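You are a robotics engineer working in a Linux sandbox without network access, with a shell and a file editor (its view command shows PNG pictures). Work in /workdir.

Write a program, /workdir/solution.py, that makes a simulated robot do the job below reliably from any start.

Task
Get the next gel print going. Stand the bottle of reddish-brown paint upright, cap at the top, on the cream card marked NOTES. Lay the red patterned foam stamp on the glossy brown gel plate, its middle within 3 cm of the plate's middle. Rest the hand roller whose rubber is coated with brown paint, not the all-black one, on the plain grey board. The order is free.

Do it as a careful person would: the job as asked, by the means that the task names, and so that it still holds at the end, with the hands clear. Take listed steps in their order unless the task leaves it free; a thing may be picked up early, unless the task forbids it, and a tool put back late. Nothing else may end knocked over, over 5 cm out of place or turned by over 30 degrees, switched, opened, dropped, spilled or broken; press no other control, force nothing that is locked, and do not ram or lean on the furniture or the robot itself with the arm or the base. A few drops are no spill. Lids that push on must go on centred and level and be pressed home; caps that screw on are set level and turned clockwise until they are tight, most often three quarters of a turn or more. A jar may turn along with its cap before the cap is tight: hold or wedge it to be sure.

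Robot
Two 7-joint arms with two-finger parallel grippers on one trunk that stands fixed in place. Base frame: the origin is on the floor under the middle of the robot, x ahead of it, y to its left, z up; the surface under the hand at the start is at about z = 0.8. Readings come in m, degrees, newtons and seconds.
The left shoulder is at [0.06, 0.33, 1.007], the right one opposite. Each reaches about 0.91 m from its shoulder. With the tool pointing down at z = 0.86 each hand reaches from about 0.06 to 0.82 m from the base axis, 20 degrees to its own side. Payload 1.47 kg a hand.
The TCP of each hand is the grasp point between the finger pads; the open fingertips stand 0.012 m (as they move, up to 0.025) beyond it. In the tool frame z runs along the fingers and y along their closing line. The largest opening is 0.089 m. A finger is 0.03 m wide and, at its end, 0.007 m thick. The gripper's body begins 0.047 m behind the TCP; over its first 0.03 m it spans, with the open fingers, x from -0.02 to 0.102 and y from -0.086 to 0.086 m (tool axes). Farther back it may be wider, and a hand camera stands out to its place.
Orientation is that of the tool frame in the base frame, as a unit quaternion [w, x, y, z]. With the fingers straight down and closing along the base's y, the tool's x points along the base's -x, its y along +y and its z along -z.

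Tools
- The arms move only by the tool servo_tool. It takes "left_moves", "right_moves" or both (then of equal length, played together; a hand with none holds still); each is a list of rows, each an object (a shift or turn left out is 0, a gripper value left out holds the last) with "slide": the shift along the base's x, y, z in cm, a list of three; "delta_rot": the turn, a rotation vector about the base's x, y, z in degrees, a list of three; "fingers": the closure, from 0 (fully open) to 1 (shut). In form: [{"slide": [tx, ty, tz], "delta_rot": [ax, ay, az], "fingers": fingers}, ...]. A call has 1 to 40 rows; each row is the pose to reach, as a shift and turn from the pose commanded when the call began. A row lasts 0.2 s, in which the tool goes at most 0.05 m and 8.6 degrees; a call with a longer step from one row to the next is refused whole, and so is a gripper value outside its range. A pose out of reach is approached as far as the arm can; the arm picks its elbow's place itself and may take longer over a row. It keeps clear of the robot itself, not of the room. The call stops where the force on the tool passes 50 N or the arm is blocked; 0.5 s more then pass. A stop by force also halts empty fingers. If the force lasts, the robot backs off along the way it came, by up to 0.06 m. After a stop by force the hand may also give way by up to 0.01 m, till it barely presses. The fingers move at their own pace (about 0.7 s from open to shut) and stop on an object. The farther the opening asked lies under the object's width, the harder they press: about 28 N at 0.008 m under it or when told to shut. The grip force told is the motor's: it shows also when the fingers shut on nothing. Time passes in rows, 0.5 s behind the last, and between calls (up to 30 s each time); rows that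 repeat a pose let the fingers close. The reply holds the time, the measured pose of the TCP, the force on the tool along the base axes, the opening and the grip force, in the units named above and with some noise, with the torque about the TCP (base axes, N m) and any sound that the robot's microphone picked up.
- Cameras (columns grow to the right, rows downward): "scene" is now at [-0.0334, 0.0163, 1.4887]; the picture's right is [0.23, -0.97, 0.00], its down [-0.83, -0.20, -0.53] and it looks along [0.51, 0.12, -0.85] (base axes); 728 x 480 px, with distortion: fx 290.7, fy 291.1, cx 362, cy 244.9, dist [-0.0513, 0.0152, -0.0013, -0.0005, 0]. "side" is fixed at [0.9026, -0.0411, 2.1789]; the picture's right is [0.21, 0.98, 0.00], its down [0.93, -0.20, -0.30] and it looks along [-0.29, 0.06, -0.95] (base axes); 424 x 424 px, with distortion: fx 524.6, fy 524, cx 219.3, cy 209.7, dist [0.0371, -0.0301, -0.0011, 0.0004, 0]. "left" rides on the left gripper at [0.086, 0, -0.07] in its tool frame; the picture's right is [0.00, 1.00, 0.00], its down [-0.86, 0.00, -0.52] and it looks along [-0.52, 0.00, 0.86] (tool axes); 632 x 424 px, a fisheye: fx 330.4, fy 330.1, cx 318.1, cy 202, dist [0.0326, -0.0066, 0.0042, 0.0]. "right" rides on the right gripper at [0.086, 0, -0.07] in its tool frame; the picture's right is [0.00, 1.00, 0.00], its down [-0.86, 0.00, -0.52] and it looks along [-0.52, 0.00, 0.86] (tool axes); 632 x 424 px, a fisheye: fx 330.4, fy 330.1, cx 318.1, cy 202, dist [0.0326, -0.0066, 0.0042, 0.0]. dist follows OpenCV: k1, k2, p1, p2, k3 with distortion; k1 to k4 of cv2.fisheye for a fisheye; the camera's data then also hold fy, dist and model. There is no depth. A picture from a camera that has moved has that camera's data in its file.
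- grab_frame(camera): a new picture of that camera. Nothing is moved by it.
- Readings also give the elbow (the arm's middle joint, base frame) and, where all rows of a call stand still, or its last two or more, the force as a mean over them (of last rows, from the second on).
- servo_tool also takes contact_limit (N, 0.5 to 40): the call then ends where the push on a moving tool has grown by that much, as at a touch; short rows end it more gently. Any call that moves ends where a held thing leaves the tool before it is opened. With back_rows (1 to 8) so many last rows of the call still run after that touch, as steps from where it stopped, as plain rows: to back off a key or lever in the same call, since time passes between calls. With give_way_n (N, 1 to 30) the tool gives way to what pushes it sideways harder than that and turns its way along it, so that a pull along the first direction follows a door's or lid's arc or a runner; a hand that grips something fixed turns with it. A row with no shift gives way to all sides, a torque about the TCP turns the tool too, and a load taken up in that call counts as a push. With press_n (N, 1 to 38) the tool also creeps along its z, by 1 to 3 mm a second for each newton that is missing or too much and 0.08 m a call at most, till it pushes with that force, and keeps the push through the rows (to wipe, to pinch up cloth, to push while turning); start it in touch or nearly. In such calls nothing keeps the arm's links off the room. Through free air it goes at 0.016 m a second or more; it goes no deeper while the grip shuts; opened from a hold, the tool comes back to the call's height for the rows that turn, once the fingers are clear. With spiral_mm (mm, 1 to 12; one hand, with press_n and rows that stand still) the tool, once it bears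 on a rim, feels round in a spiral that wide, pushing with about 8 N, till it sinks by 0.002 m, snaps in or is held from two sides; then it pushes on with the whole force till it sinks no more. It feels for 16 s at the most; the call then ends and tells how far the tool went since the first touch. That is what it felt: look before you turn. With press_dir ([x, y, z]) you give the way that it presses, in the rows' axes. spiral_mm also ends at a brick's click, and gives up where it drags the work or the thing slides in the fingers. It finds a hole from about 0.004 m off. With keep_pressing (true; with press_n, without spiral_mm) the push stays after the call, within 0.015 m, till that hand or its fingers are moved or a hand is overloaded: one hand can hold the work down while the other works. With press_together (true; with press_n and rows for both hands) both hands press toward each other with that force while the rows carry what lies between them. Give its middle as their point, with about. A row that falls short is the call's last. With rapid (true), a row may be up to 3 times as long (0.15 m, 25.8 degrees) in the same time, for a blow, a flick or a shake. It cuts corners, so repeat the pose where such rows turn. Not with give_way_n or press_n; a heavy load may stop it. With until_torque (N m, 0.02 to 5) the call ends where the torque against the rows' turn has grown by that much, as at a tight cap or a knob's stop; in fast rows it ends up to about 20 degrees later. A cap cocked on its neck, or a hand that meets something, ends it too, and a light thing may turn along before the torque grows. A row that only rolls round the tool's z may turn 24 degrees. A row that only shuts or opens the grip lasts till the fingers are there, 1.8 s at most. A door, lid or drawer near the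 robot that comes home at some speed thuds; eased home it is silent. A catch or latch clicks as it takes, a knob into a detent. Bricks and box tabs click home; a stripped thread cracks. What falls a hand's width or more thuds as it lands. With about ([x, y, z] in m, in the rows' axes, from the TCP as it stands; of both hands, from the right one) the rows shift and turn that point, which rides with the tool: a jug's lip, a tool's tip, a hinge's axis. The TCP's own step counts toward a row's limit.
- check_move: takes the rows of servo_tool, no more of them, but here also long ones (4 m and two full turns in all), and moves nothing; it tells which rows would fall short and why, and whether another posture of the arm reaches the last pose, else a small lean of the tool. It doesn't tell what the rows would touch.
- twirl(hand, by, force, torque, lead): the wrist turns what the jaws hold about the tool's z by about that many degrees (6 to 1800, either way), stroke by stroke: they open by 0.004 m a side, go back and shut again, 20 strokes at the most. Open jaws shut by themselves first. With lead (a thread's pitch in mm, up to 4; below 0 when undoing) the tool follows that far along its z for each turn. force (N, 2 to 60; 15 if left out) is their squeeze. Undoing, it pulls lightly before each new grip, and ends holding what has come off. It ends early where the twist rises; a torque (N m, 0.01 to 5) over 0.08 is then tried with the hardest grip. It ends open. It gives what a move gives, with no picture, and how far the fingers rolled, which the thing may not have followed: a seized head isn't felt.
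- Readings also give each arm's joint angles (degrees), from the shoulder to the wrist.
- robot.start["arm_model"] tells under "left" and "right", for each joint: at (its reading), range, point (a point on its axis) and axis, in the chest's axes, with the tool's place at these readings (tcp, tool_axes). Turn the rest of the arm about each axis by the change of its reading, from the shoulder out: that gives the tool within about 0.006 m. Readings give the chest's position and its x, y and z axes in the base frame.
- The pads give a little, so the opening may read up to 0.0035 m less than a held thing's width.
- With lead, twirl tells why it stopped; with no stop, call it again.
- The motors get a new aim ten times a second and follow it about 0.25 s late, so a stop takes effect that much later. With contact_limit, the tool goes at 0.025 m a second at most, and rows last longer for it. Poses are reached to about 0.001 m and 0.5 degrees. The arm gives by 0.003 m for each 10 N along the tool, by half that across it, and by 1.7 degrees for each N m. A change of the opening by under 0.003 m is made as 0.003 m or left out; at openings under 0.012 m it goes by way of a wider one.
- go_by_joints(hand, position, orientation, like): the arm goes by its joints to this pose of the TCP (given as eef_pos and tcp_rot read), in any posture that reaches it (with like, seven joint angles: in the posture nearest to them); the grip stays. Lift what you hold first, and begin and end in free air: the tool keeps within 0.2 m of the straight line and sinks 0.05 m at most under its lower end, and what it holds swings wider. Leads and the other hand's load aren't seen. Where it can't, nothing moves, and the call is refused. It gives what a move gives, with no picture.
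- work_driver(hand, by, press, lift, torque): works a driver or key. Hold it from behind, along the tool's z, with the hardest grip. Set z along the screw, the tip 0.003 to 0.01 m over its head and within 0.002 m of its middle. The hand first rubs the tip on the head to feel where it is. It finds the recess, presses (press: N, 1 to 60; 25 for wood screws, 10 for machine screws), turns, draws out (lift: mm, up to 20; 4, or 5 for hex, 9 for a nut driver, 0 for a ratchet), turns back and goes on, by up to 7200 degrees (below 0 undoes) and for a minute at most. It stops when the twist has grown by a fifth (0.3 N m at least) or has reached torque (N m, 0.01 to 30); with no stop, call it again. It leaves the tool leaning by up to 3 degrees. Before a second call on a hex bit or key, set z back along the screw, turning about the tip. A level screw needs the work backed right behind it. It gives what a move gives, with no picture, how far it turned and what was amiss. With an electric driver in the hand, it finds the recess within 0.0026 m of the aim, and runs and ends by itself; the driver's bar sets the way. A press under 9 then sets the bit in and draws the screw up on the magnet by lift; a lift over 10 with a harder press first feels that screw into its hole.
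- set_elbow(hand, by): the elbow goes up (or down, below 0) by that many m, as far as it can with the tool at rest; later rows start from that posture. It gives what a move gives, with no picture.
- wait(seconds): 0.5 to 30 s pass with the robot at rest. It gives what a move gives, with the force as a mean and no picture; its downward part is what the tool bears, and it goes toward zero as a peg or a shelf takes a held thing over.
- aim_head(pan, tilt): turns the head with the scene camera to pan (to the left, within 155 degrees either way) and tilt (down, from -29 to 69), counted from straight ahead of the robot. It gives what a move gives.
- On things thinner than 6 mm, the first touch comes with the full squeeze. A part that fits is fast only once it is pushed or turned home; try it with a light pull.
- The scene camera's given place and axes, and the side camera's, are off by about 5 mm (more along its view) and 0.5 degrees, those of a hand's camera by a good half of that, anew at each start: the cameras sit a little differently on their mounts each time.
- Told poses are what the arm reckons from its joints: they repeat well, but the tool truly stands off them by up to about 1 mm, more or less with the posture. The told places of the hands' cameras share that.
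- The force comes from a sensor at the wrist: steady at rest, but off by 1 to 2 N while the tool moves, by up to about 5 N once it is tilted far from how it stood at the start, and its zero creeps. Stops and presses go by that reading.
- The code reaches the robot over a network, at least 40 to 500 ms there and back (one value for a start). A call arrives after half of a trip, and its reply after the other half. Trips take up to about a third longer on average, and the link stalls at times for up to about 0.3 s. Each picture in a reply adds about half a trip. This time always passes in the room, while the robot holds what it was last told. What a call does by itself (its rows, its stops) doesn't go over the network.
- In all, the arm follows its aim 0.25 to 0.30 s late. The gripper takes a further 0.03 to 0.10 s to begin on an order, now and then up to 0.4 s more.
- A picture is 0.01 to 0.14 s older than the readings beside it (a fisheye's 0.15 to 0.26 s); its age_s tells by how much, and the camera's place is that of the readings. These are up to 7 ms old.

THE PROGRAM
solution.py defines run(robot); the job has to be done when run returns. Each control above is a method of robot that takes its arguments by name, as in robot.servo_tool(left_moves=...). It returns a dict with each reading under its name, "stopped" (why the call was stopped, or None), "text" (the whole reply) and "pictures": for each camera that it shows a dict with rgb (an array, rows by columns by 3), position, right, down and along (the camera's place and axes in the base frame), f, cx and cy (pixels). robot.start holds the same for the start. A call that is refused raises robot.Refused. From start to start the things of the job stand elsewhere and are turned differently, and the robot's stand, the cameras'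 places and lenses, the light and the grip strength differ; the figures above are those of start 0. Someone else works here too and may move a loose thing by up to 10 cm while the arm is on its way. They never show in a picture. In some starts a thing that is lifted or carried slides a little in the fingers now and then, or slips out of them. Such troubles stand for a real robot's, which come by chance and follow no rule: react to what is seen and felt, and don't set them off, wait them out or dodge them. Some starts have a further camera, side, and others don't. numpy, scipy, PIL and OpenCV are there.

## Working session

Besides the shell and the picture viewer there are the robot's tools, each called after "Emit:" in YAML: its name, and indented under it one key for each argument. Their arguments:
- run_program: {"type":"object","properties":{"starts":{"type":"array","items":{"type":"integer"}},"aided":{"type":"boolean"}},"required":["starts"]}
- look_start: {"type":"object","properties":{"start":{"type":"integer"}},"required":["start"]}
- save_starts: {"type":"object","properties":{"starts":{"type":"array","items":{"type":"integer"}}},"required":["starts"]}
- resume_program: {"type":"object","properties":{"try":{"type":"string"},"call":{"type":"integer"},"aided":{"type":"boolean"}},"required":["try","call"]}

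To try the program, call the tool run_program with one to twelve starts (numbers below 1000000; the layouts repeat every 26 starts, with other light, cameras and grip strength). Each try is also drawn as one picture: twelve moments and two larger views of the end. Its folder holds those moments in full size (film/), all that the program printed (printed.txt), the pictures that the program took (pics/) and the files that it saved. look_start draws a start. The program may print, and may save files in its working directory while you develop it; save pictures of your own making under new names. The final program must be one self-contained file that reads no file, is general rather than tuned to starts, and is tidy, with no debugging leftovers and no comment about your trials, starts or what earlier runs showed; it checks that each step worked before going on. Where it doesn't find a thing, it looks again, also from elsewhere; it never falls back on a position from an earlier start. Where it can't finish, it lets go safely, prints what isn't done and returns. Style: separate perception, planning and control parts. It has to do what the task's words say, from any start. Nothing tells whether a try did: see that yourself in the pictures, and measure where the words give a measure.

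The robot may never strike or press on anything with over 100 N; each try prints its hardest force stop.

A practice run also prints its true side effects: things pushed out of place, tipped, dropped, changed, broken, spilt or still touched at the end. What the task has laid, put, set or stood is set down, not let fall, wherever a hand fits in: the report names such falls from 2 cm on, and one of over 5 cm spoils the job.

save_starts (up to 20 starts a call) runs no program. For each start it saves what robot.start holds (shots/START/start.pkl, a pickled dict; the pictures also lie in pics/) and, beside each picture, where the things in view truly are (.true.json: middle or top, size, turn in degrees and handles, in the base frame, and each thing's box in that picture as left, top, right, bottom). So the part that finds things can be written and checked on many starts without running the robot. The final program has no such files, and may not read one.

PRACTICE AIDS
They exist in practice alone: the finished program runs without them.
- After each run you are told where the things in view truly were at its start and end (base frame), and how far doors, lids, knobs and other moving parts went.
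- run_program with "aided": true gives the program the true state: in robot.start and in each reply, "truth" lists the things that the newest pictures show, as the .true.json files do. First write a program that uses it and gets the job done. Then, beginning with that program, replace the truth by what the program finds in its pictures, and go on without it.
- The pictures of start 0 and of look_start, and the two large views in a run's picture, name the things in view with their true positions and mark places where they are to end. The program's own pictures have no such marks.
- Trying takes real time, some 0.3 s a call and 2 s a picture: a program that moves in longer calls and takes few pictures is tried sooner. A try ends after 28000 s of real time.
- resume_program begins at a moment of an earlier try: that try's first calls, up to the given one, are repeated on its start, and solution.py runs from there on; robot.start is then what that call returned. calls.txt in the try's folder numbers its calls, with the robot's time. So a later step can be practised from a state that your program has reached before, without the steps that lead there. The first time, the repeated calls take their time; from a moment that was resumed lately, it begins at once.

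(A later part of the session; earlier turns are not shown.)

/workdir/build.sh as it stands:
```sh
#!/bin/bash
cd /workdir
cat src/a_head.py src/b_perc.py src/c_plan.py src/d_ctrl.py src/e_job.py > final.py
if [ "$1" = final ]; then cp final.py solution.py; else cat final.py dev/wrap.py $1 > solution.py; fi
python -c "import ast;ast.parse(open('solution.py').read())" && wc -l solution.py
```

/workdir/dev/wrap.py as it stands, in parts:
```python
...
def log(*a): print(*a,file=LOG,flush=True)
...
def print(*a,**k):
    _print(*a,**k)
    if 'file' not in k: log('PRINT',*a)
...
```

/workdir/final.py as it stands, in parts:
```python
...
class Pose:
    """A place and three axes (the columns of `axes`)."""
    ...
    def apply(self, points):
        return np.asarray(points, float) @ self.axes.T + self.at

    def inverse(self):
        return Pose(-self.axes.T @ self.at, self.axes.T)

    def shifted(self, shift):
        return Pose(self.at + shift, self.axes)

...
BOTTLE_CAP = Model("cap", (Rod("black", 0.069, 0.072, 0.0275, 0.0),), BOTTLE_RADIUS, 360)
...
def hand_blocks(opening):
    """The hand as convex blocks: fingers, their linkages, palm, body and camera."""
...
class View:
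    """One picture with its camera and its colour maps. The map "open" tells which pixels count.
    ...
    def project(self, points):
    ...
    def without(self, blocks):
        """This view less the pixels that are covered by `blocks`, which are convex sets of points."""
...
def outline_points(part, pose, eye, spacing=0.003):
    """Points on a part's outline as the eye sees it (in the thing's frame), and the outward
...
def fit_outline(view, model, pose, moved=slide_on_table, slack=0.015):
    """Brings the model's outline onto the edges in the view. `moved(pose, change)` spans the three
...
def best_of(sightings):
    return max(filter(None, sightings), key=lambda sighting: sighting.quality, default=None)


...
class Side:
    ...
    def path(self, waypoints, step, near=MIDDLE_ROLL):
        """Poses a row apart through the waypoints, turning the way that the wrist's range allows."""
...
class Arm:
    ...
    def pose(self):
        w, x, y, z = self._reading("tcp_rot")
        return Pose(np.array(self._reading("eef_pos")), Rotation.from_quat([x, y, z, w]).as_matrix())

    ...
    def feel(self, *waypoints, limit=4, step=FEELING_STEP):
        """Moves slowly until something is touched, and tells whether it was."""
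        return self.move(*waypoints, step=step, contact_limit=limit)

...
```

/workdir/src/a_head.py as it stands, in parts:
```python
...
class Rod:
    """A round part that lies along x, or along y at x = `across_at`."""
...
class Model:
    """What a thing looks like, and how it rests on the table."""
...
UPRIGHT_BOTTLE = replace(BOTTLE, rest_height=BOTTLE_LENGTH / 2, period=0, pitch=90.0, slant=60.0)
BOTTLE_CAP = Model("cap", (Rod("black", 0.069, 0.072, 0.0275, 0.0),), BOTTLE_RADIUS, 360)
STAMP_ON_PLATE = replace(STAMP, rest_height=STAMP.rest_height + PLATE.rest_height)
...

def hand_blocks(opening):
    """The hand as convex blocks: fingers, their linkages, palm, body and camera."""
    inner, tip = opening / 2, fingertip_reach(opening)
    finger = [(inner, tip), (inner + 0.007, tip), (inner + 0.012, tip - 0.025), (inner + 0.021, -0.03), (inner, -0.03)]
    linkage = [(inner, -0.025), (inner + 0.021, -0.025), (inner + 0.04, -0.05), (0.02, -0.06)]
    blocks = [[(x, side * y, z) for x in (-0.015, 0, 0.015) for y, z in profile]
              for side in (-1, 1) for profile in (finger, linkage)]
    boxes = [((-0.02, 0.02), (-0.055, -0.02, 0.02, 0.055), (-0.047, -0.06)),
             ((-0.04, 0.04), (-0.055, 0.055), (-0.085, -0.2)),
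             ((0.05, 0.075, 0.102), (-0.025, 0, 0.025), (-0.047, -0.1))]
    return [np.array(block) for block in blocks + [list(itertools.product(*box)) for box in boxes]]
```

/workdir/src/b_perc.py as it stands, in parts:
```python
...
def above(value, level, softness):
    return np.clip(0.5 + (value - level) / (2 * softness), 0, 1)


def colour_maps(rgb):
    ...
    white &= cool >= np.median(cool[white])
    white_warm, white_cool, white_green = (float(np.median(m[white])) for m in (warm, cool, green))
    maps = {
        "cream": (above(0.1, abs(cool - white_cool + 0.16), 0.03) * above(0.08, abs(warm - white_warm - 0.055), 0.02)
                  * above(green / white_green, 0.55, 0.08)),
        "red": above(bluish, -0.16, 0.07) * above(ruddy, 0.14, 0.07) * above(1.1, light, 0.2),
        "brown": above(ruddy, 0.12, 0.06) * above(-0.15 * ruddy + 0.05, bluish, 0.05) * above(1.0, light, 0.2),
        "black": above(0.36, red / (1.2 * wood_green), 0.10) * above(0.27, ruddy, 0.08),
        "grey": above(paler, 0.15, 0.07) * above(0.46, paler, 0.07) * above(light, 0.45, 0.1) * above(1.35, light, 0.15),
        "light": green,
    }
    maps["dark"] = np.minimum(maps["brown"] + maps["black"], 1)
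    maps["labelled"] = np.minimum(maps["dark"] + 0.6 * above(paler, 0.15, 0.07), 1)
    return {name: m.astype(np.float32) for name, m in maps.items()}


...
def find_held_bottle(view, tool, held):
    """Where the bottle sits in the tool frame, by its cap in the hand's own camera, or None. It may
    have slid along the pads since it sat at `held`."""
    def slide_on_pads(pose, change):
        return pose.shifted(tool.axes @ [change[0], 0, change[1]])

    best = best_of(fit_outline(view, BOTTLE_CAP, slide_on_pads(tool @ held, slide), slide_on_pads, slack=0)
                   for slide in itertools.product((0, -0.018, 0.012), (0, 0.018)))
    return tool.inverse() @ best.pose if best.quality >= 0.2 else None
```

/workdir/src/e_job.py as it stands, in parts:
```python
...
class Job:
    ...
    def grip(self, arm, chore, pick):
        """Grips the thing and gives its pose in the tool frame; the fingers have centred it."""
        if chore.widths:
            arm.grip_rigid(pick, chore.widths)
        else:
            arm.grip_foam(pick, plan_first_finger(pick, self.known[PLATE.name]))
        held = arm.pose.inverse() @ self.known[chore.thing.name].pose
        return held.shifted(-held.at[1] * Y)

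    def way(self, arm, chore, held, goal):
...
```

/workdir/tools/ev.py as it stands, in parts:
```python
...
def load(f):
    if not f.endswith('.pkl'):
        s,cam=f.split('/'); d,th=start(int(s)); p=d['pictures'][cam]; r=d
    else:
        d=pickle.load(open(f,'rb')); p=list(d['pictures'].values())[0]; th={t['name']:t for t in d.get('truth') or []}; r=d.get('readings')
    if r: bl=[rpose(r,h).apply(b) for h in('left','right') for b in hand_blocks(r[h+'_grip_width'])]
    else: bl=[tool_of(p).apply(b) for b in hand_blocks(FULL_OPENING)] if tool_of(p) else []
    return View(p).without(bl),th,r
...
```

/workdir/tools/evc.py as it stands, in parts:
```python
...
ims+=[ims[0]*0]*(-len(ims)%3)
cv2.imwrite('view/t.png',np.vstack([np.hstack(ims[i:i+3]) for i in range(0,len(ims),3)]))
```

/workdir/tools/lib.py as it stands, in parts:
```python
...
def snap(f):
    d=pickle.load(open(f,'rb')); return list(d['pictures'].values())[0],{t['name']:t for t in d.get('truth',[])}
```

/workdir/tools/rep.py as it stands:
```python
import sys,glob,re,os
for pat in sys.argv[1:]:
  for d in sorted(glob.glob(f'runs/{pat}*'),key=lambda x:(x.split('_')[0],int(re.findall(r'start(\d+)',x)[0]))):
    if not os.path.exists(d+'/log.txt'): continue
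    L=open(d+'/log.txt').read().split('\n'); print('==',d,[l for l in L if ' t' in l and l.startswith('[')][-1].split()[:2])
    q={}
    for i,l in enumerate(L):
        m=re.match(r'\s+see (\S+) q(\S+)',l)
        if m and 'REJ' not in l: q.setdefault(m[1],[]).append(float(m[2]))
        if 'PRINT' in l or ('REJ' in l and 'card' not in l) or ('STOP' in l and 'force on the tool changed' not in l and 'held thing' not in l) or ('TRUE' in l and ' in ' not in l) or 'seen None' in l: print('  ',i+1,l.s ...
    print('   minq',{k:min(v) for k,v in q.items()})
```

Emit:
run_program:
  starts: [17,19,24,25]
  aided: true

```text
start 17: the program ran to its end; ended at 305 s after 147 calls; force stops 0; side effects: none; picture: runs/019_start17/film.png
truly, at the start (base frame, m): burnt sienna paint bottle middle [0.502, -0.06, 0.829], turned -90.0 degrees; chipboard journal card middle [0.651, 0.146, 0.801], turned 45.0 degrees; damask foam stamp middle [0.348, 0.51, 0.804], turned 111.0 degrees; gel plate face top [0.43, 0.15, 0.809], turned -90.0 degrees; sienna brayer middle [0.302, -0.051, 0.813], turned 96.0 degrees; greyboard cover middle [0.38, -0.399, 0.801], turned -146.0 degrees; burnt sienna paint bottle lid middle [0.43, -0.06, 0.829], turned to 0.0 degrees (shut 0.0, open 150.0); gel printing plate middle [0.43, 0.15, 0.804], turned -90.0 degrees; sienna brayer roller middle [0.223, -0.059, 0.816], turned to -2.5 degrees (shut 0.0, open 360.0); bottom tea-dyed page middle [0.66, -0.285, 0.8], its own corners [[0.517, -0.182, 0.8], [0.524, -0.398, 0.801], [0.803, -0.388, 0.8], [0.796, -0.172, 0.8]], 100% lying open; middle tea-dyed page middle [0.663, -0.289, 0.801], its own corners [[0.524, -0.18, 0.8], [0.523, -0.396, 0.801], [0.801, -0.398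, 0.8], [0.803, -0.182, 0.801]], 100% lying open; top tea-dyed page middle [0.666, -0.293, 0.801], its own corners [[0.532, -0.178, 0.801], [0.521, -0.394, 0.801], [0.8, -0.408, 0.801], [0.811, -0.193, 0.801]], 100% lying open; small teal and brown print middle [0.743, 0.351, 0.8], its own corners [[0.66, 0.382, 0.8], [0.734, 0.263, 0.8], [0.826, 0.32, 0.801], [0.752, 0.439, 0.8]], 100% lying open; spare black brayer middle [0.618, -0.49, 0.813], turned -87.0 degrees
truly, at the end (base frame, m): burnt sienna paint bottle middle [0.651, 0.144, 0.87], turned 1.0 degrees; chipboard journal card middle [0.651, 0.146, 0.801], turned 45.0 degrees; damask foam stamp middle [0.429, 0.15, 0.813], turned 0.0 degrees; gel plate face top [0.43, 0.15, 0.809], turned -90.0 degrees; sienna brayer middle [0.385, -0.407, 0.816], turned 34.0 degrees; greyboard cover middle [0.38, -0.399, 0.801], turned -146.0 degrees; sienna brayer roller middle [0.34, -0.341, 0.818], turned to -3.3 degrees (shut 0.0, open 360.0)
truly, parts that move: burnt sienna paint bottle lid turns from 0 (shut) to 150 (open) degrees: 0 at the start, 0 to 0 on the way, -0 at the end; sienna brayer roller turns from 0 (shut) to 360 (open) degrees: -2.5 at the start, -3.3 to -2.5 on the way, -3.3 at the end; spare black brayer roller turns from 0 (shut) to 360 (open) degrees: 0 at the start, 0 to 0 on the way, 0 at the end; lime green paint bottle lid turns from 0 (shut) to 150 (open) degrees: 0 at the start, 0 to 0 on the way, 0 at the end; pewter grey paint tube lid turns from 0 (shut) to 150 (open) degrees: -0 at the start, -0 to -0 on the way, -0 at the end
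Setback with the bottle: SABOTAGE.
Done: stamp, roller and bottle are in their places.

start 19: the program ran to its end; ended at 308 s after 142 calls; force stops 0; side effects: none; picture: runs/019_start19/film.png
truly, at the start (base frame, m): burnt sienna paint bottle middle [0.553, -0.11, 0.829], turned -90.0 degrees; chipboard journal card middle [0.721, 0.087, 0.801], turned -170.0 degrees; damask foam stamp middle [0.409, 0.369, 0.804], turned 96.0 degrees; gel plate face top [0.48, 0.1, 0.809], turned -90.0 degrees; sienna brayer middle [0.382, -0.16, 0.813], turned -84.0 degrees; greyboard cover middle [0.475, -0.35, 0.801], turned -176.0 degrees; burnt sienna paint bottle lid middle [0.48, -0.111, 0.829], turned to -0.0 degrees (shut 0.0, open 150.0); sienna brayer roller middle [0.462, -0.152, 0.816], turned to -1.8 degrees (shut 0.0, open 360.0); gel printing plate middle [0.48, 0.1, 0.804], turned -90.0 degrees; bottom tea-dyed page middle [0.71, -0.335, 0.8], its own corners [[0.567, -0.232, 0.8], [0.574, -0.448, 0.801], [0.853, -0.438, 0.8], [0.846, -0.222, 0.8]], 100% lying open; middle tea-dyed page middle [0.713, -0.339, 0.801], its own corners [[0.574, -0.23, 0.8], [0.572, -0.446, 0.801], [0.851, -0.448, 0.8], [0.853, -0.232, 0.801]], 100% lying open; top tea-dyed page middle [0.716, -0.343, 0.801], its own corners [[0.582, -0.228, 0.801], [0.571, -0.444, 0.801], [0.85, -0.458, 0.801], [0.861, -0.243, 0.801]], 100% lying open
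truly, at the end (base frame, m): burnt sienna paint bottle middle [0.72, 0.085, 0.87], turned 38.0 degrees; chipboard journal card middle [0.721, 0.087, 0.801], turned -170.0 degrees; damask foam stamp middle [0.48, 0.101, 0.813], turned 0.0 degrees; gel plate face top [0.48, 0.1, 0.809], turned -90.0 degrees; sienna brayer middle [0.475, -0.343, 0.816], turned -175.0 degrees; greyboard cover middle [0.475, -0.35, 0.801], turned -176.0 degrees; sienna brayer roller middle [0.482, -0.422, 0.818], turned to -26.4 degrees (shut 0.0, open 360.0)
truly, parts that move: burnt sienna paint bottle lid turns from 0 (shut) to 150 (open) degrees: -0 at the start, -0 to -0 on the way, -0 at the end; sienna brayer roller turns from 0 (shut) to 360 (open) degrees: -1.8 at the start, -26.4 to -1.8 on the way, -26.4 at the end; spare black brayer roller turns from 0 (shut) to 360 (open) degrees: 0 at the start, 0 to 0 on the way, 0 at the end; lime green paint bottle lid turns from 0 (shut) to 150 (open) degrees: 0 at the start, 0 to 0 on the way, 0 at the end; pewter grey paint tube lid turns from 0 (shut) to 150 (open) degrees: -0 at the start, -0 to -0 on the way, -0 at the end
Setback with the bottle: SABOTAGE.
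Done: stamp, roller and bottle are in their places.

start 24: the program ran to its end; ended at 432 s after 213 calls; force stops 0; side effects: none; picture: runs/019_start24/film.png
truly, at the start (base frame, m): burnt sienna paint bottle middle [0.552, -0.16, 0.829], turned -90.0 degrees; chipboard journal card middle [0.755, 0.096, 0.801], turned -22.0 degrees; damask foam stamp middle [0.449, 0.359, 0.804], turned 83.0 degrees; gel plate face top [0.48, 0.05, 0.809], turned -90.0 degrees; sienna brayer middle [0.372, -0.125, 0.813], turned 87.0 degrees; greyboard cover middle [0.392, -0.426, 0.801], turned -49.0 degrees; gel printing plate middle [0.48, 0.05, 0.804], turned -90.0 degrees; burnt sienna paint bottle lid middle [0.48, -0.16, 0.829], turned to 0.0 degrees (shut 0.0, open 150.0); sienna brayer roller middle [0.293, -0.12, 0.816], turned to -2.5 degrees (shut 0.0, open 360.0)
truly, at the end (base frame, m): burnt sienna paint bottle middle [0.756, 0.096, 0.87], turned 25.0 degrees; chipboard journal card middle [0.755, 0.096, 0.801], turned -22.0 degrees; damask foam stamp middle [0.481, 0.05, 0.813], turned 1.0 degrees; gel plate face top [0.48, 0.05, 0.809], turned -90.0 degrees; sienna brayer middle [0.4, -0.42, 0.816], turned 130.0 degrees; greyboard cover middle [0.391, -0.429, 0.801], turned -50.0 degrees; sienna brayer roller middle [0.339, -0.472, 0.818], turned to -9.3 degrees (shut 0.0, open 360.0)
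truly, parts that move: burnt sienna paint bottle lid turns from 0 (shut) to 150 (open) degrees: 0 at the start, 0 to 0 on the way, -0 at the end; sienna brayer roller turns from 0 (shut) to 360 (open) degrees: -2.5 at the start, -9.5 to -2 on the way, -9.3 at the end; spare black brayer roller turns from 0 (shut) to 360 (open) degrees: 0 at the start, 0 to 0 on the way, 0 at the end; lime green paint bottle lid turns from 0 (shut) to 150 (open) degrees: 0 at the start, 0 to 0 on the way, 0 at the end; pewter grey paint tube lid turns from 0 (shut) to 150 (open) degrees: -0 at the start, -0 to -0 on the way, -0 at the end
Setback with the stamp: the left arm was stopped in row 5 (left hand): the held thing left the tool; the commanded pose is now the measured one.
Setback with the stamp: the left arm was stopped in row 13 (left hand): the held thing left the tool; the commanded pose is now the measured one.
Setback with the roller: SABOTAGE.
Setback with the bottle: SABOTAGE.
Done: stamp, roller and bottle are in their places.

start 25: the program ran to its end; ended at 401 s after 170 calls; force stops 0; side effects: none; picture: runs/019_start25/film.png
truly, at the start (base frame, m): burnt sienna paint bottle middle [0.602, -0.11, 0.829], turned -90.0 degrees; chipboard journal card middle [0.758, 0.14, 0.801], turned -159.0 degrees; damask foam stamp middle [0.51, 0.336, 0.804], turned -43.0 degrees; gel plate face top [0.53, 0.1, 0.809], turned -90.0 degrees; sienna brayer middle [0.37, -0.1, 0.813], turned -90.0 degrees; greyboard cover middle [0.457, -0.367, 0.801], turned -9.0 degrees; gel printing plate middle [0.53, 0.1, 0.804], turned -90.0 degrees; sienna brayer roller middle [0.45, -0.1, 0.816], turned to -2.6 degrees (shut 0.0, open 360.0); burnt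 sienna paint bottle lid middle [0.53, -0.11, 0.829], turned to 0.0 degrees (shut 0.0, open 150.0); bottom tea-dyed page middle [0.76, -0.335, 0.8], its own corners [[0.617, -0.232, 0.8], [0.624, -0.448, 0.801], [0.903, -0.438, 0.8], [0.896, -0.222, 0.8]], 100% lying open; middle tea-dyed page middle [0.763, -0.339, 0.801], its own corners [[0.624, -0.23, 0.8], [0.622, -0.446, 0.801], [0.901, -0.448, 0.8], [0.903, -0.232, 0.801]], 100% lying open
truly, at the end (base frame, m): burnt sienna paint bottle middle [0.758, 0.138, 0.87], turned -78.0 degrees; chipboard journal card middle [0.758, 0.14, 0.801], turned -159.0 degrees; damask foam stamp middle [0.531, 0.102, 0.813], turned 0.0 degrees; gel plate face top [0.53, 0.1, 0.809], turned -90.0 degrees; sienna brayer middle [0.459, -0.359, 0.816], turned 172.0 degrees; greyboard cover middle [0.457, -0.367, 0.801], turned -9.0 degrees; sienna brayer roller middle [0.447, -0.438, 0.818], turned to -4.2 degrees (shut 0.0, open 360.0)
truly, parts that move: sienna brayer roller turns from 0 (shut) to 360 (open) degrees: -2.6 at the start, -4.2 to -2.3 on the way, -4.2 at the end; burnt sienna paint bottle lid turns from 0 (shut) to 150 (open) degrees: 0 at the start, 0 to 0 on the way, -0 at the end; spare black brayer roller turns from 0 (shut) to 360 (open) degrees: 0 at the start, 0 to 0 on the way, 0 at the end; lime green paint bottle lid turns from 0 (shut) to 150 (open) degrees: 0 at the start, 0 to 0 on the way, 0 at the end
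Setback with the stamp: SABOTAGE.
Setback with the bottle: SABOTAGE.
Done: stamp, roller and bottle are in their places.
```

```bash
cd /workdir; python tools/rep.py 019 | cut -c1-150; for s in 17 19 24 25; do echo == $s; grep -n "see card\|INHAND" runs/019_start$s/log.txt | cut -c1-120; grep -c "feel.*w 0.05[78].*STOP" runs/019_start$s/log.txt; done
```

```text
== runs/019_start17 ['[147]', 't305']
   105 PRINT Setback with the bottle: SABOTAGE.
   164 PRINT Done: stamp, roller and bottle are in their places.
   minq {'stamp': 0.97, 'plate': 0.88, 'roller': 0.84, 'board': 0.83, 'bottle': 0.88, 'card': 0.97, 'stamp^': 0.99, 'bottle^': 0.75, 'card^': 0.45}
== runs/019_start19 ['[142]', 't308']
   99 PRINT Setback with the bottle: SABOTAGE.
   158 PRINT Done: stamp, roller and bottle are in their places.
   minq {'stamp': 0.98, 'plate': 0.87, 'roller': 0.72, 'board': 0.93, 'bottle': 0.89, 'card': 0.94, 'stamp^': 0.98, 'bottle^': 0.63, 'card^': 0.55}
== runs/019_start24 ['[213]', 't432']
   35 PRINT Setback with the stamp: the left arm was stopped in row 5 (left hand): the held thing left the tool; the commanded pose is now the measure
   59 PRINT Setback with the stamp: the left arm was stopped in row 13 (left hand): the held thing left the tool; the commanded pose is now the measur
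   118 PRINT Setback with the roller: SABOTAGE.
   168 PRINT Setback with the bottle: SABOTAGE.
   235 PRINT Done: stamp, roller and bottle are in their places.
   minq {'stamp': 0.98, 'plate': 0.89, 'roller': 0.85, 'board': 0.96, 'bottle': 0.97, 'card': 0.96, 'stamp^': 0.99, 'bottle^': 0.76, 'card^': 0.75}
== runs/019_start25 ['[170]', 't401']
   38 PRINT Setback with the stamp: SABOTAGE.
   125 TRUE a paint bottle [0.6, -0.104, 0.88] -> [0.638, -0.192, 0.829] yaw -52.0 -> 118.0 tilt 90
   126 PRINT Setback with the bottle: SABOTAGE.
   128 TRUE a paint bottle [0.638, -0.192, 0.829] -> [0.645, -0.205, 0.829] yaw 118.0 -> 118.0 tilt 90
   192 PRINT Done: stamp, roller and bottle are in their places.
   minq {'stamp': 0.98, 'plate': 0.87, 'roller': 0.83, 'board': 0.96, 'bottle': 0.63, 'card': 0.96, 'stamp^': 0.96, 'bottle^': 0.54, 'card^': 0.51}
== 17
10:   see card q0.97 [0.657 0.146] 45 err [ 6. -0.] -0.4 
91:   see card q0.97 [0.65  0.145] 45 err [-1. -1.] 0.1 
121:   INHAND snap 21 thought [-12.   0.  10.] seen [-14.  -0.  24.] true [-12.  -0.   8.]
123:   INHAND snap 22 thought [-14.  -0.  24.] seen [-12.  -0.   8.] true [-12.  -0.   8.]
126:   INHAND snap 23 thought [-12.  -0.   8.] seen [-14.  -0.  26.] true [-12.   1.   8.]
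130:   INHAND snap 24 thought [-14.  -0.  26.] seen [-12.   0.   7.] true [-12.   0.   8.]
134:   INHAND snap 25 thought [-12.   0.   7.] seen [-13.   0.   5.] true [-12.   0.   7.]
145:   see card^ q0.05 [0.65  0.146] 45 err [-1.  0.] -0.1 REJECTED
148:   see card^ q0.45 [0.65  0.144] 44 err [-1. -2.] -1.0 
4
== 19
10:   see card q0.94 [0.71  0.104] -170 err [-11.  17.] -0.3 
84:   see card q0.98 [0.721 0.087] -170 err [ 0. -0.] 0.1 
110:   see card q0.98 [0.721 0.087] -170 err [ 0. -0.] 0.1 
119:   INHAND snap 22 thought [-11.   0.  10.] seen [-12.  -0.  20.] true [-11.   0.   9.]
123:   INHAND snap 23 thought [-12.  -0.  20.] seen [-11.   0.  13.] true [-11.   0.   9.]
127:   INHAND snap 24 thought [-11.   0.  13.] seen [-9.  0.  9.] true [-12.   0.  10.]
140:   see card^ q0.05 [0.721 0.087] -170 err [-0. -0.] 0.1 REJECTED
143:   see card^ q0.55 [0.721 0.087] -170 err [-0.  0.] 0.4 
1
== 24
10:   see card q0.96 [0.76  0.101] -23 err [5. 5.] -0.8 
155:   see card q0.97 [0.755 0.097] -21 err [0. 1.] 0.6 
179:   see card q0.98 [0.755 0.097] -21 err [-0.  1.] 0.6 
197:   INHAND snap 34 thought [-12.   0.  10.] seen [-10.  -0.  10.] true [-10.   0.  12.]
201:   INHAND snap 35 thought [-10.  -0.  10.] seen [-10.  -0.  10.] true [-11.  -0.  12.]
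205:   INHAND snap 36 thought [-10.  -0.  10.] seen [-10.  -0.  10.] true [-11.   0.  12.]
216:   see card^ q0.11 [0.754 0.096] -21 err [-1.  0.] 0.7 REJECTED
219:   see card^ q0.75 [0.754 0.096] -21 err [-1. -0.] 0.6 
1
== 25
10:   see card q0.96 [0.754 0.135] -159 err [-4. -5.] -0.2 
114:   see card q0.97 [0.758 0.139] -159 err [ 0. -1.] 0.2 
141:   see card q0.97 [0.758 0.139] -159 err [ 0. -1.] 0.4 
152:   INHAND snap 26 thought [-11.   0.  11.] seen [-10.   0.  10.] true [-9.  1.  9.]
158:   INHAND snap 27 thought [-10.   0.  10.] seen [-10.   0.   9.] true [-13.  -1.   9.]
162:   INHAND snap 28 thought [-10.   0.   9.] seen [-10.   0.   9.] true [-14.  -0.   9.]
174:   see card^ q0.05 [0.758 0.14 ] -159 err [-0. -0.] 0.1 REJECTED
177:   see card^ q0.51 [0.757 0.14 ] -159 err [-1. -0.] 0.0 
1
```

```bash
cd /workdir; cat tools/evh.py; cat > tools/evh2.py <<'E'
import sys,glob,re,pickle; sys.path.insert(0,'.'); sys.path.insert(0,'tools')
from final import *
import lib
ims=[]
for a in sys.argv[1:]:
    run,n=a.split(','); n=int(n); f=glob.glob(f'runs/{run}/snap_{n:02d}_*')[0]; p,th=lib.snap(f)
    ta,tx,ha,hx,eye=pickle.load(open(f'runs/{run}/held_{n:02d}.pkl','rb')); tool=Pose(ta,tx); held=Pose(ha,hx)
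    v=View(p); v.eye=eye; v=v.without([tool.apply(b) for b in hand_blocks(0.0575)])
    def sl(pose,c): return pose.shifted(tool.axes@[c[0],0,c[1]])
    im=p['rgb'][...,::-1].copy(); im=(255*(im/255)**0.6).astype(np.uint8); im[v.maps['open']<0.5]//=2
    for s in itertools.product((0,-0.018,0.012),(0,0.018)):
        r=fit_outline(v,BOTTLE_CAP,sl(tool@held,s),sl,slack=0); print(a,s,np.round((tool.inverse()@r.pose).at*1000),round(r.quality,2))
        for q in v.project(r.pose.apply(outline_points(BOTTLE_CAP.parts[0],r.pose,v.eye)[0])): cv2.circle(im,tuple(q.astype(int)),1,(0,255,0),-1)
    m=np.repeat((v.maps['black']*255).astype(np.uint8)[...,None],3,2)
    ims.append(np.hstack([im[:360,140:500],m[:360,140:500]]))
ims+=[ims[0]*0]*(len(ims)%2)
cv2.imwrite('view/t.png',np.vstack([np.hstack(ims[i:i+2]) for i in range(0,len(ims),2)]))
E
python tools/evh2.py 019_start17,21 019_start17,22 019_start17,23 019_start19,22
```

```text
exec(open('tools/ev.py').read())
import re
for d in [d for p in sys.argv[1:] for d in sorted(glob.glob(f'runs/{p}*'))]:
    tr={int(m[1]):np.array(m[2].split(),float) for m in re.finditer(r'INHAND snap (\d+).*true \[(.*?)\]',open(d+'/log.txt').read())}
    for h in sorted(glob.glob(d+'/held_*.pkl')):
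        n=int(h[-6:-4]); ta,tx,ha,hx,eye=pickle.load(open(h,'rb')); v,th,_=load(glob.glob(f'{d}/snap_{n:02d}_*')[0]); v.eye=eye
        tool,held=Pose(ta,tx),Pose(ha,hx); Q=[]; _b=best_of
        def best_of(x):
            x=list(x); Q.extend(x); return _b(x)
        r=find_held_bottle(v,tool,held); best_of=_b
        print(d[5:],n,'q',np.round(sorted([q.quality for q in Q])[::-1],2),'true',tr[n],'err',r and np.round(r.at*1000-tr[n]),'along,radial',r and np.round(held.axes.T@(r.at*1000-tr[n])))
019_start17,21 (0, 0) [-12.  -0.   8.] 0.59
019_start17,21 (0, 0.018) [-12.  -0.   7.] 0.59
019_start17,21 (-0.018, 0) [-12.  -0.   8.] 0.59
019_start17,21 (-0.018, 0.018) [-12.   0.   8.] 0.59
019_start17,21 (0.012, 0) [-12.  -0.   8.] 0.59
019_start17,21 (0.012, 0.018) [-14.  -0.  24.] 0.62
019_start17,22 (0, 0) [-12.  -0.   9.] 0.57
019_start17,22 (0, 0.018) [-14.  -0.  23.] 0.57
019_start17,22 (-0.018, 0) [-14.  -0.  23.] 0.57
019_start17,22 (-0.018, 0.018) [-14.  -0.  23.] 0.57
019_start17,22 (0.012, 0) [-12.  -0.   8.] 0.59
019_start17,22 (0.012, 0.018) [-14.  -0.  23.] 0.57
019_start17,23 (0, 0) [-12.  -0.   8.] 0.59
019_start17,23 (0, 0.018) [-12.   0.   7.] 0.59
019_start17,23 (-0.018, 0) [-15.  -0.  27.] 0.6
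019_start17,23 (-0.018, 0.018) [-15.  -0.  27.] 0.6
019_start17,23 (0.012, 0) [-12.   0.   8.] 0.59
019_start17,23 (0.012, 0.018) [-14.   0.  26.] 0.67
019_start19,22 (0, 0) [-12.  -0.  20.] 0.6
019_start19,22 (0, 0.018) [-12.   0.  20.] 0.6
019_start19,22 (-0.018, 0) [-12.  -0.  19.] 0.6
019_start19,22 (-0.018, 0.018) [-12.   0.  20.] 0.6
019_start19,22 (0.012, 0) [-12.  -0.  20.] 0.6
019_start19,22 (0.012, 0.018) [-12.  -0.  20.] 0.6
```

View /workdir/view/t.png

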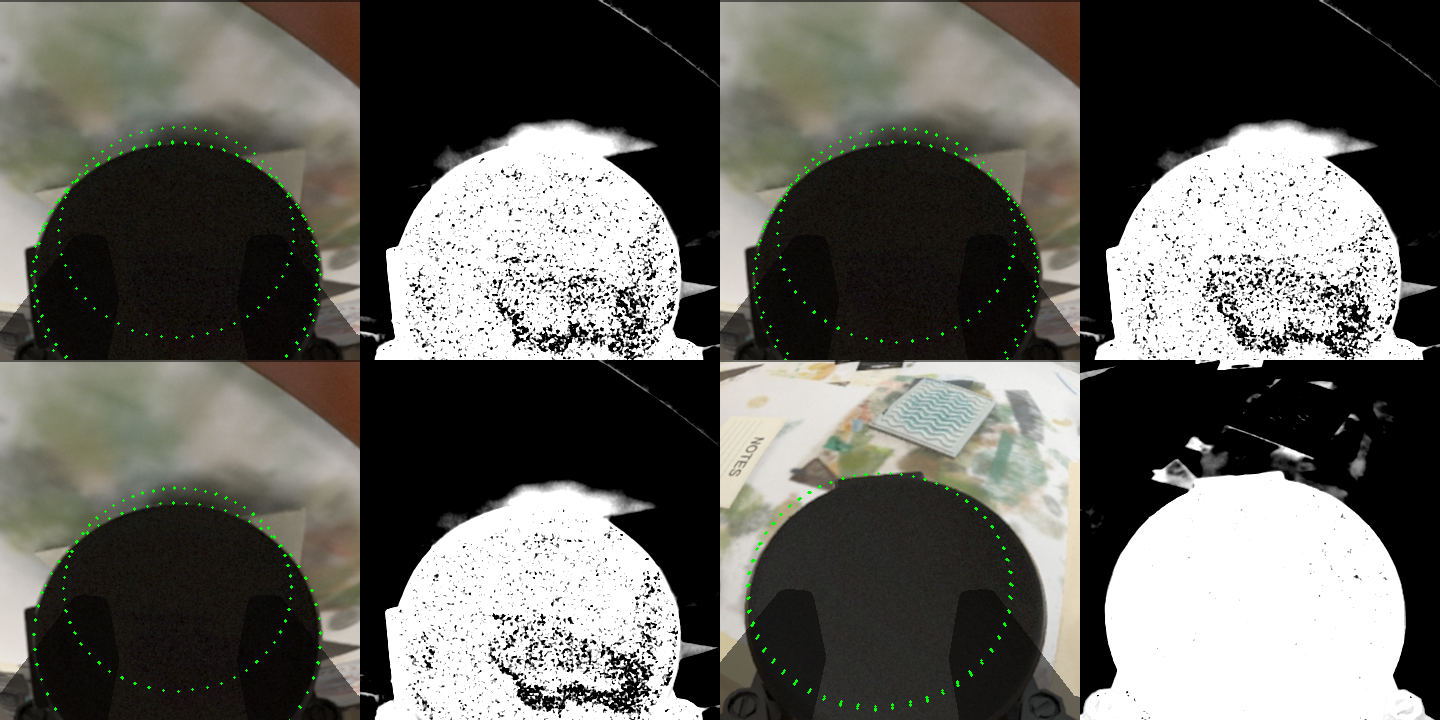

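```bash
cd /workdir; cat > tools/evh3.py <<'E'
import sys,glob,re,pickle; sys.path.insert(0,'.'); sys.path.insert(0,'tools')
from final import *
import lib
D=[]
for d in sorted(glob.glob('runs/01[4-9]_*')+glob.glob('runs/02*')):
    if not os.path.exists(d+'/log.txt') if (os:=__import__('os')) else 0: continue
    tr={int(m[1]):np.array(m[2].split(),float) for m in re.finditer(r'INHAND snap (\d+).*true \[(.*?)\]',open(d+'/log.txt').read())}
    for h in sorted(glob.glob(d+'/held_*.pkl')):
        n=int(h[-6:-4]); ta,tx,ha,hx,eye=pickle.load(open(h,'rb')); p,th=lib.snap(glob.glob(f'{d}/snap_{n:02d}_*')[0]); v=View(p); v.eye=eye
        if n in tr: D.append((f'{d[5:]},{n}',v,Pose(ta,tx),Pose(ha,hx),tr[n]))
def method(v,tool,held,mask,lateral,logmap):
    v=v.without([tool.apply(b) for b in hand_blocks(0.0575)]) if mask else copy.copy(v)
    if logmap:
        g=v.maps['light']; v.maps=dict(v.maps,black=np.clip(np.log(np.percentile(g,80)/(g+logmap))/2.0,0,1).astype(np.float32))
    def sl(pose,c): return pose.shifted(tool.axes@[c[0],c[2]*lateral,c[1]])
    b=best_of(fit_outline(v,BOTTLE_CAP,sl(tool@held,(*s,0)),sl,slack=0) for s in itertools.product((0,-0.018,0.012),(0,0.018)))
    return tool.inverse()@b.pose,b.quality
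if __name__=='__main__':
  print(len(D))
  for cfg in [(1,0,0),(0,0,0),(0,1,0),(1,1,0),(0,1,3),(0,1,10),(1,1,3)]:
    E=[];Q=[]
    for name,v,tool,held,t in D:
        r,q=method(v,tool,held,*cfg); e=held.axes.T@(r.at*1000*[1,0,1]-t*[1,0,1]); E.append((e[0],np.hypot(e[1],e[2]))); Q.append(q)
    E=np.array(E); print(cfg,'axial mean %.1f sd %.1f max %.0f'%(E[:,0].mean(),E[:,0].std(),abs(E[:,0]).max()),'radial med %.1f p90 %.1f'%(np.median(E[:,1]),np.percentile(E[:,1],90)),'q',np.percentile(Q,[0,10,50]).round(2),[(D[i][0],E[i].round().tolist()) for i in np.argsort(-E[:,1])[:4]])
E
python tools/evh3.py
```

```text
70
(1, 0, 0) axial mean 0.4 sd 5.2 max 29 radial med 1.1 p90 4.1 q [0.   0.61 0.81] [('019_start17,23', [-11.0, 15.0]), ('019_start17,21', [-9.0, 13.0]), ('019_start19,22', [-6.0, 9.0]), ('017_start21,26', [-22.0, 5.0])]
(0, 0, 0) axial mean 1.2 sd 5.3 max 28 radial med 1.3 p90 3.5 q [0.11 0.71 0.88] [('014_start3,28', [16.0, 9.0]), ('017_start21,27', [-28.0, 5.0]), ('017_start23,40', [5.0, 5.0]), ('017_start23,39', [5.0, 5.0])]
(0, 1, 0) axial mean 1.0 sd 5.1 max 28 radial med 1.2 p90 3.4 q [0.11 0.75 0.88] [('014_start3,28', [15.0, 9.0]), ('017_start21,27', [-28.0, 4.0]), ('017_start23,40', [4.0, 4.0]), ('017_start23,39', [4.0, 4.0])]
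(1, 1, 0) axial mean 0.8 sd 3.3 max 13 radial med 1.2 p90 4.1 q [0.   0.62 0.81] [('017_start21,27', [-13.0, 17.0]), ('019_start17,23', [-10.0, 15.0]), ('019_start17,21', [-9.0, 15.0]), ('019_start17,22', [-9.0, 14.0])]
(0, 1, 3) axial mean 0.7 sd 5.1 max 28 radial med 1.2 p90 3.4 q [0.41 0.79 0.88] [('017_start21,27', [-28.0, 4.0]), ('017_start23,40', [4.0, 4.0]), ('014_start4,20', [-7.0, 4.0]), ('017_start23,39', [4.0, 4.0])]
(0, 1, 10) axial mean 0.6 sd 5.0 max 28 radial med 1.2 p90 3.4 q [0.37 0.82 0.9 ] [('017_start23,40', [4.0, 4.0]), ('017_start21,27', [-28.0, 4.0]), ('014_start4,20', [-7.0, 4.0]), ('017_start23,39', [4.0, 4.0])]
(1, 1, 3) axial mean 1.4 sd 1.9 max 7 radial med 1.1 p90 2.7 q [0.   0.64 0.81] [('017_start23,40', [5.0, 5.0]), ('015_start10,27', [3.0, 4.0]), ('017_start23,39', [5.0, 4.0]), ('014_start4,20', [-7.0, 4.0])]
```

```bash
cd /workdir; cat > tools/evh4.py <<'E'
import sys; sys.path.insert(0,'tools')
from evh3 import *
for cfg in [(1,1,3),(1,1,10),(0,1,6)]:
    R=[]
    for name,v,tool,held,t in D:
        r,q=method(v,tool,held,*cfg); e=held.axes.T@(r.at*1000*[1,0,1]-t*[1,0,1]); R.append((q,name,e[0],np.hypot(e[1],e[2]),r.at[1]*1000))
    print(cfg); print('  lowq',[(n,round(q,2),round(a),round(b)) for q,n,a,b,y in sorted(R)[:6]])
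    print('  big',[(n,round(q,2),round(a),round(b)) for q,n,a,b,y in sorted(R,key=lambda r:-np.hypot(r[2],r[3]))[:7]],'y',np.percentile([r[4] for r in R],[0,10,90,100]).round(1))
E
python tools/evh4.py; grep -n "INHAND" runs/017_start21/log.txt
```

```text
(1, 1, 3)
  lowq [('017_start21,26', 0.0, -1, 0), ('017_start21,27', 0.0, -2, 0), ('014_start3,28', 0.47, 1, 1), ('019_start17,21', 0.62, 1, 2), ('019_start17,22', 0.62, 1, 2), ('019_start17,23', 0.62, 1, 2)]
  big [('014_start4,20', 1.0, -7, 4), ('017_start23,40', 0.96, 5, 5), ('014_start4,21', 0.9, -5, 3), ('017_start23,39', 0.96, 5, 4), ('015_start10,27', 0.76, 3, 4), ('015_start15,27', 0.94, 4, 2), ('015_start11,23', 0.81, 4, 1)] y [-0.9 -0.5  1.4  3.4]
(1, 1, 10)
  lowq [('017_start21,27', 0.0, -2, 0), ('017_start21,26', 0.02, -19, 12), ('014_start3,28', 0.47, 1, 1), ('015_start10,22', 0.67, 2, 3), ('019_start17,24', 0.67, 1, 2), ('015_start13,20', 0.69, 0, 2)]
  big [('017_start21,26', 0.02, -19, 12), ('014_start4,20', 1.0, -7, 4), ('017_start23,40', 0.96, 5, 5), ('014_start4,21', 0.9, -6, 3), ('017_start23,39', 0.96, 5, 4), ('015_start10,27', 0.76, 2, 4), ('015_start15,27', 0.94, 3, 2)] y [-0.9 -0.5  1.4  3.4]
(0, 1, 6)
  lowq [('017_start21,26', 0.37, -25, 4), ('017_start21,27', 0.45, -28, 4), ('015_start10,22', 0.78, 2, 3), ('017_start21,36', 0.79, 3, 1), ('015_start13,20', 0.79, 0, 2), ('014_start3,23', 0.79, 2, 1)]
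  big [('017_start21,27', 0.45, -28, 4), ('017_start21,26', 0.37, -25, 4), ('014_start4,20', 0.88, -7, 4), ('014_start4,21', 0.81, -6, 3), ('017_start23,40', 0.84, 4, 4), ('017_start23,39', 0.84, 4, 4), ('015_start10,22', 0.78, 2, 3)] y [-0.8 -0.5  1.4  3.5]
119:   INHAND snap 22 thought [-12.   0.  11.] seen [-10.  -0.   9.] true [-13.  -0.  11.]
146:   INHAND snap 26 thought [13.  0.  9.] seen None true [12.  0.  9.]
150:   INHAND snap 27 thought [13.  0.  9.] seen None true [11.  0.  8.]
171:   INHAND snap 31 thought [-12.   0.  11.] seen [-10.   0.  10.] true [-13.   0.  11.]
199:   INHAND snap 35 thought [-12.   0.  10.] seen [-11.   0.   9.] true [-12.  -1.   9.]
203:   INHAND snap 36 thought [-11.   0.   9.] seen [-11.  -0.   9.] true [-13.  -0.   9.]
```

```bash
cd /workdir; python - <<'E'
import sys; sys.path.insert(0,'tools'); from sub import sub
sub('src/a_head.py',[('Model("cap", (Rod("black",','Model("cap", (Rod("deep black",')])
sub('src/b_perc.py',[
('''        "grey": above(paler''','''        "deep black": np.clip(np.log(white_green / (green + 3)) / 2.2, 0, 1),
        "grey": above(paler'''),
('''    """Where the bottle sits in the tool frame, by its cap in the hand's own camera, or None. It may
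    have slid along the pads since it sat at `held`."""
    def slide_on_pads(pose, change):
        return pose.shifted(tool.axes @ [change[0], 0, change[1]])

    best = best_of(fit_outline(view, BOTTLE_CAP, slide_on_pads(tool @ held, slide), slide_on_pads, slack=0)
                   for slide in itertools.product((0, -0.018, 0.012), (0, 0.018)))
    return tool.inverse() @ best.pose if best.quality >= 0.2 else None
''','''    """Where the bottle sits in the tool frame, by its cap in the hand's own camera, or None. It may
    have slid along the pads since it sat at `held`."""
    def slid(pose, change):
        return pose.shifted(tool.axes @ change)

    best = best_of(fit_outline(view, BOTTLE_CAP, slid(tool @ held, slide), slid, slack=0)
                   for slide in itertools.product((0, -0.018, 0.012), (0,), (0, 0.018)))
    return centred(tool.inverse() @ best.pose) if best.quality >= 0.3 else None
'''),
])
sub('src/a_head.py',[('''def hand_blocks(opening):''','''def centred(held):
    """A pose in the tool frame, moved midway between the fingers."""
    return held.shifted(-held.at[1] * Y)


def hand_blocks(opening):''')])
sub('src/e_job.py',[('''        held = arm.pose.inverse() @ self.known[chore.thing.name].pose
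        return held.shifted(-held.at[1] * Y)
''','''        return centred(arm.pose.inverse() @ self.known[chore.thing.name].pose)
''')])
E
./build.sh; python - <<'E'
import sys; sys.path.insert(0,'tools')
from evh3 import *
R=[]
for name,v,tool,held,t in D:
    r=find_held_bottle(v.without([tool.apply(b) for b in hand_blocks(0.0575)]),tool,held)
    if r is None: print('none',name); continue
    e=held.axes.T@(r.at*1000-t*[1,0,1]); R.append((name,round(e[0]),round(np.hypot(e[1],e[2]))))
print(sorted(R,key=lambda r:-np.hypot(r[1],r[2]))[:6])
E
```

```text
1354 solution.pyTraceback (most recent call last):
  File "<stdin>", line 5, in <module>
  File "/workdir/final.py", line 582, in find_held_bottle
    best = best_of(fit_outline(view, BOTTLE_CAP, slid(tool @ held, slide), slid, slack=0)
                   for slide in itertools.product((0, -0.018, 0.012), (0,), (0, 0.018)))
  File "/workdir/final.py", line 448, in best_of
    return max(filter(None, sightings), key=lambda sighting: sighting.quality, default=None)
  File "/workdir/final.py", line 582, in <genexpr>
    best = best_of(fit_outline(view, BOTTLE_CAP, slid(tool @ held, slide), slid, slack=0)
                   ~~~~~~~~~~~^^^^^^^^^^^^^^^^^^^^^^^^^^^^^^^^^^^^^^^^^^^^^^^^^^^^^^^^^^^
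  File "/workdir/final.py", line 442, in fit_outline
    pose, depth = moved(pose, change), float(np.clip(depth + change[3], -slack, slack))
                  ~~~~~^^^^^^^^^^^^^^
  File "/workdir/final.py", line 580, in slid
    return pose.shifted(tool.axes @ change)
                        ~~~~~~~~~~^~~~~~~~
ValueError: matmul: Input operand 1 has a mismatch in its core dimension 0, with gufunc signature (n?,k),(k,m?)->(n?,m?) (size 4 is different from 3)
```

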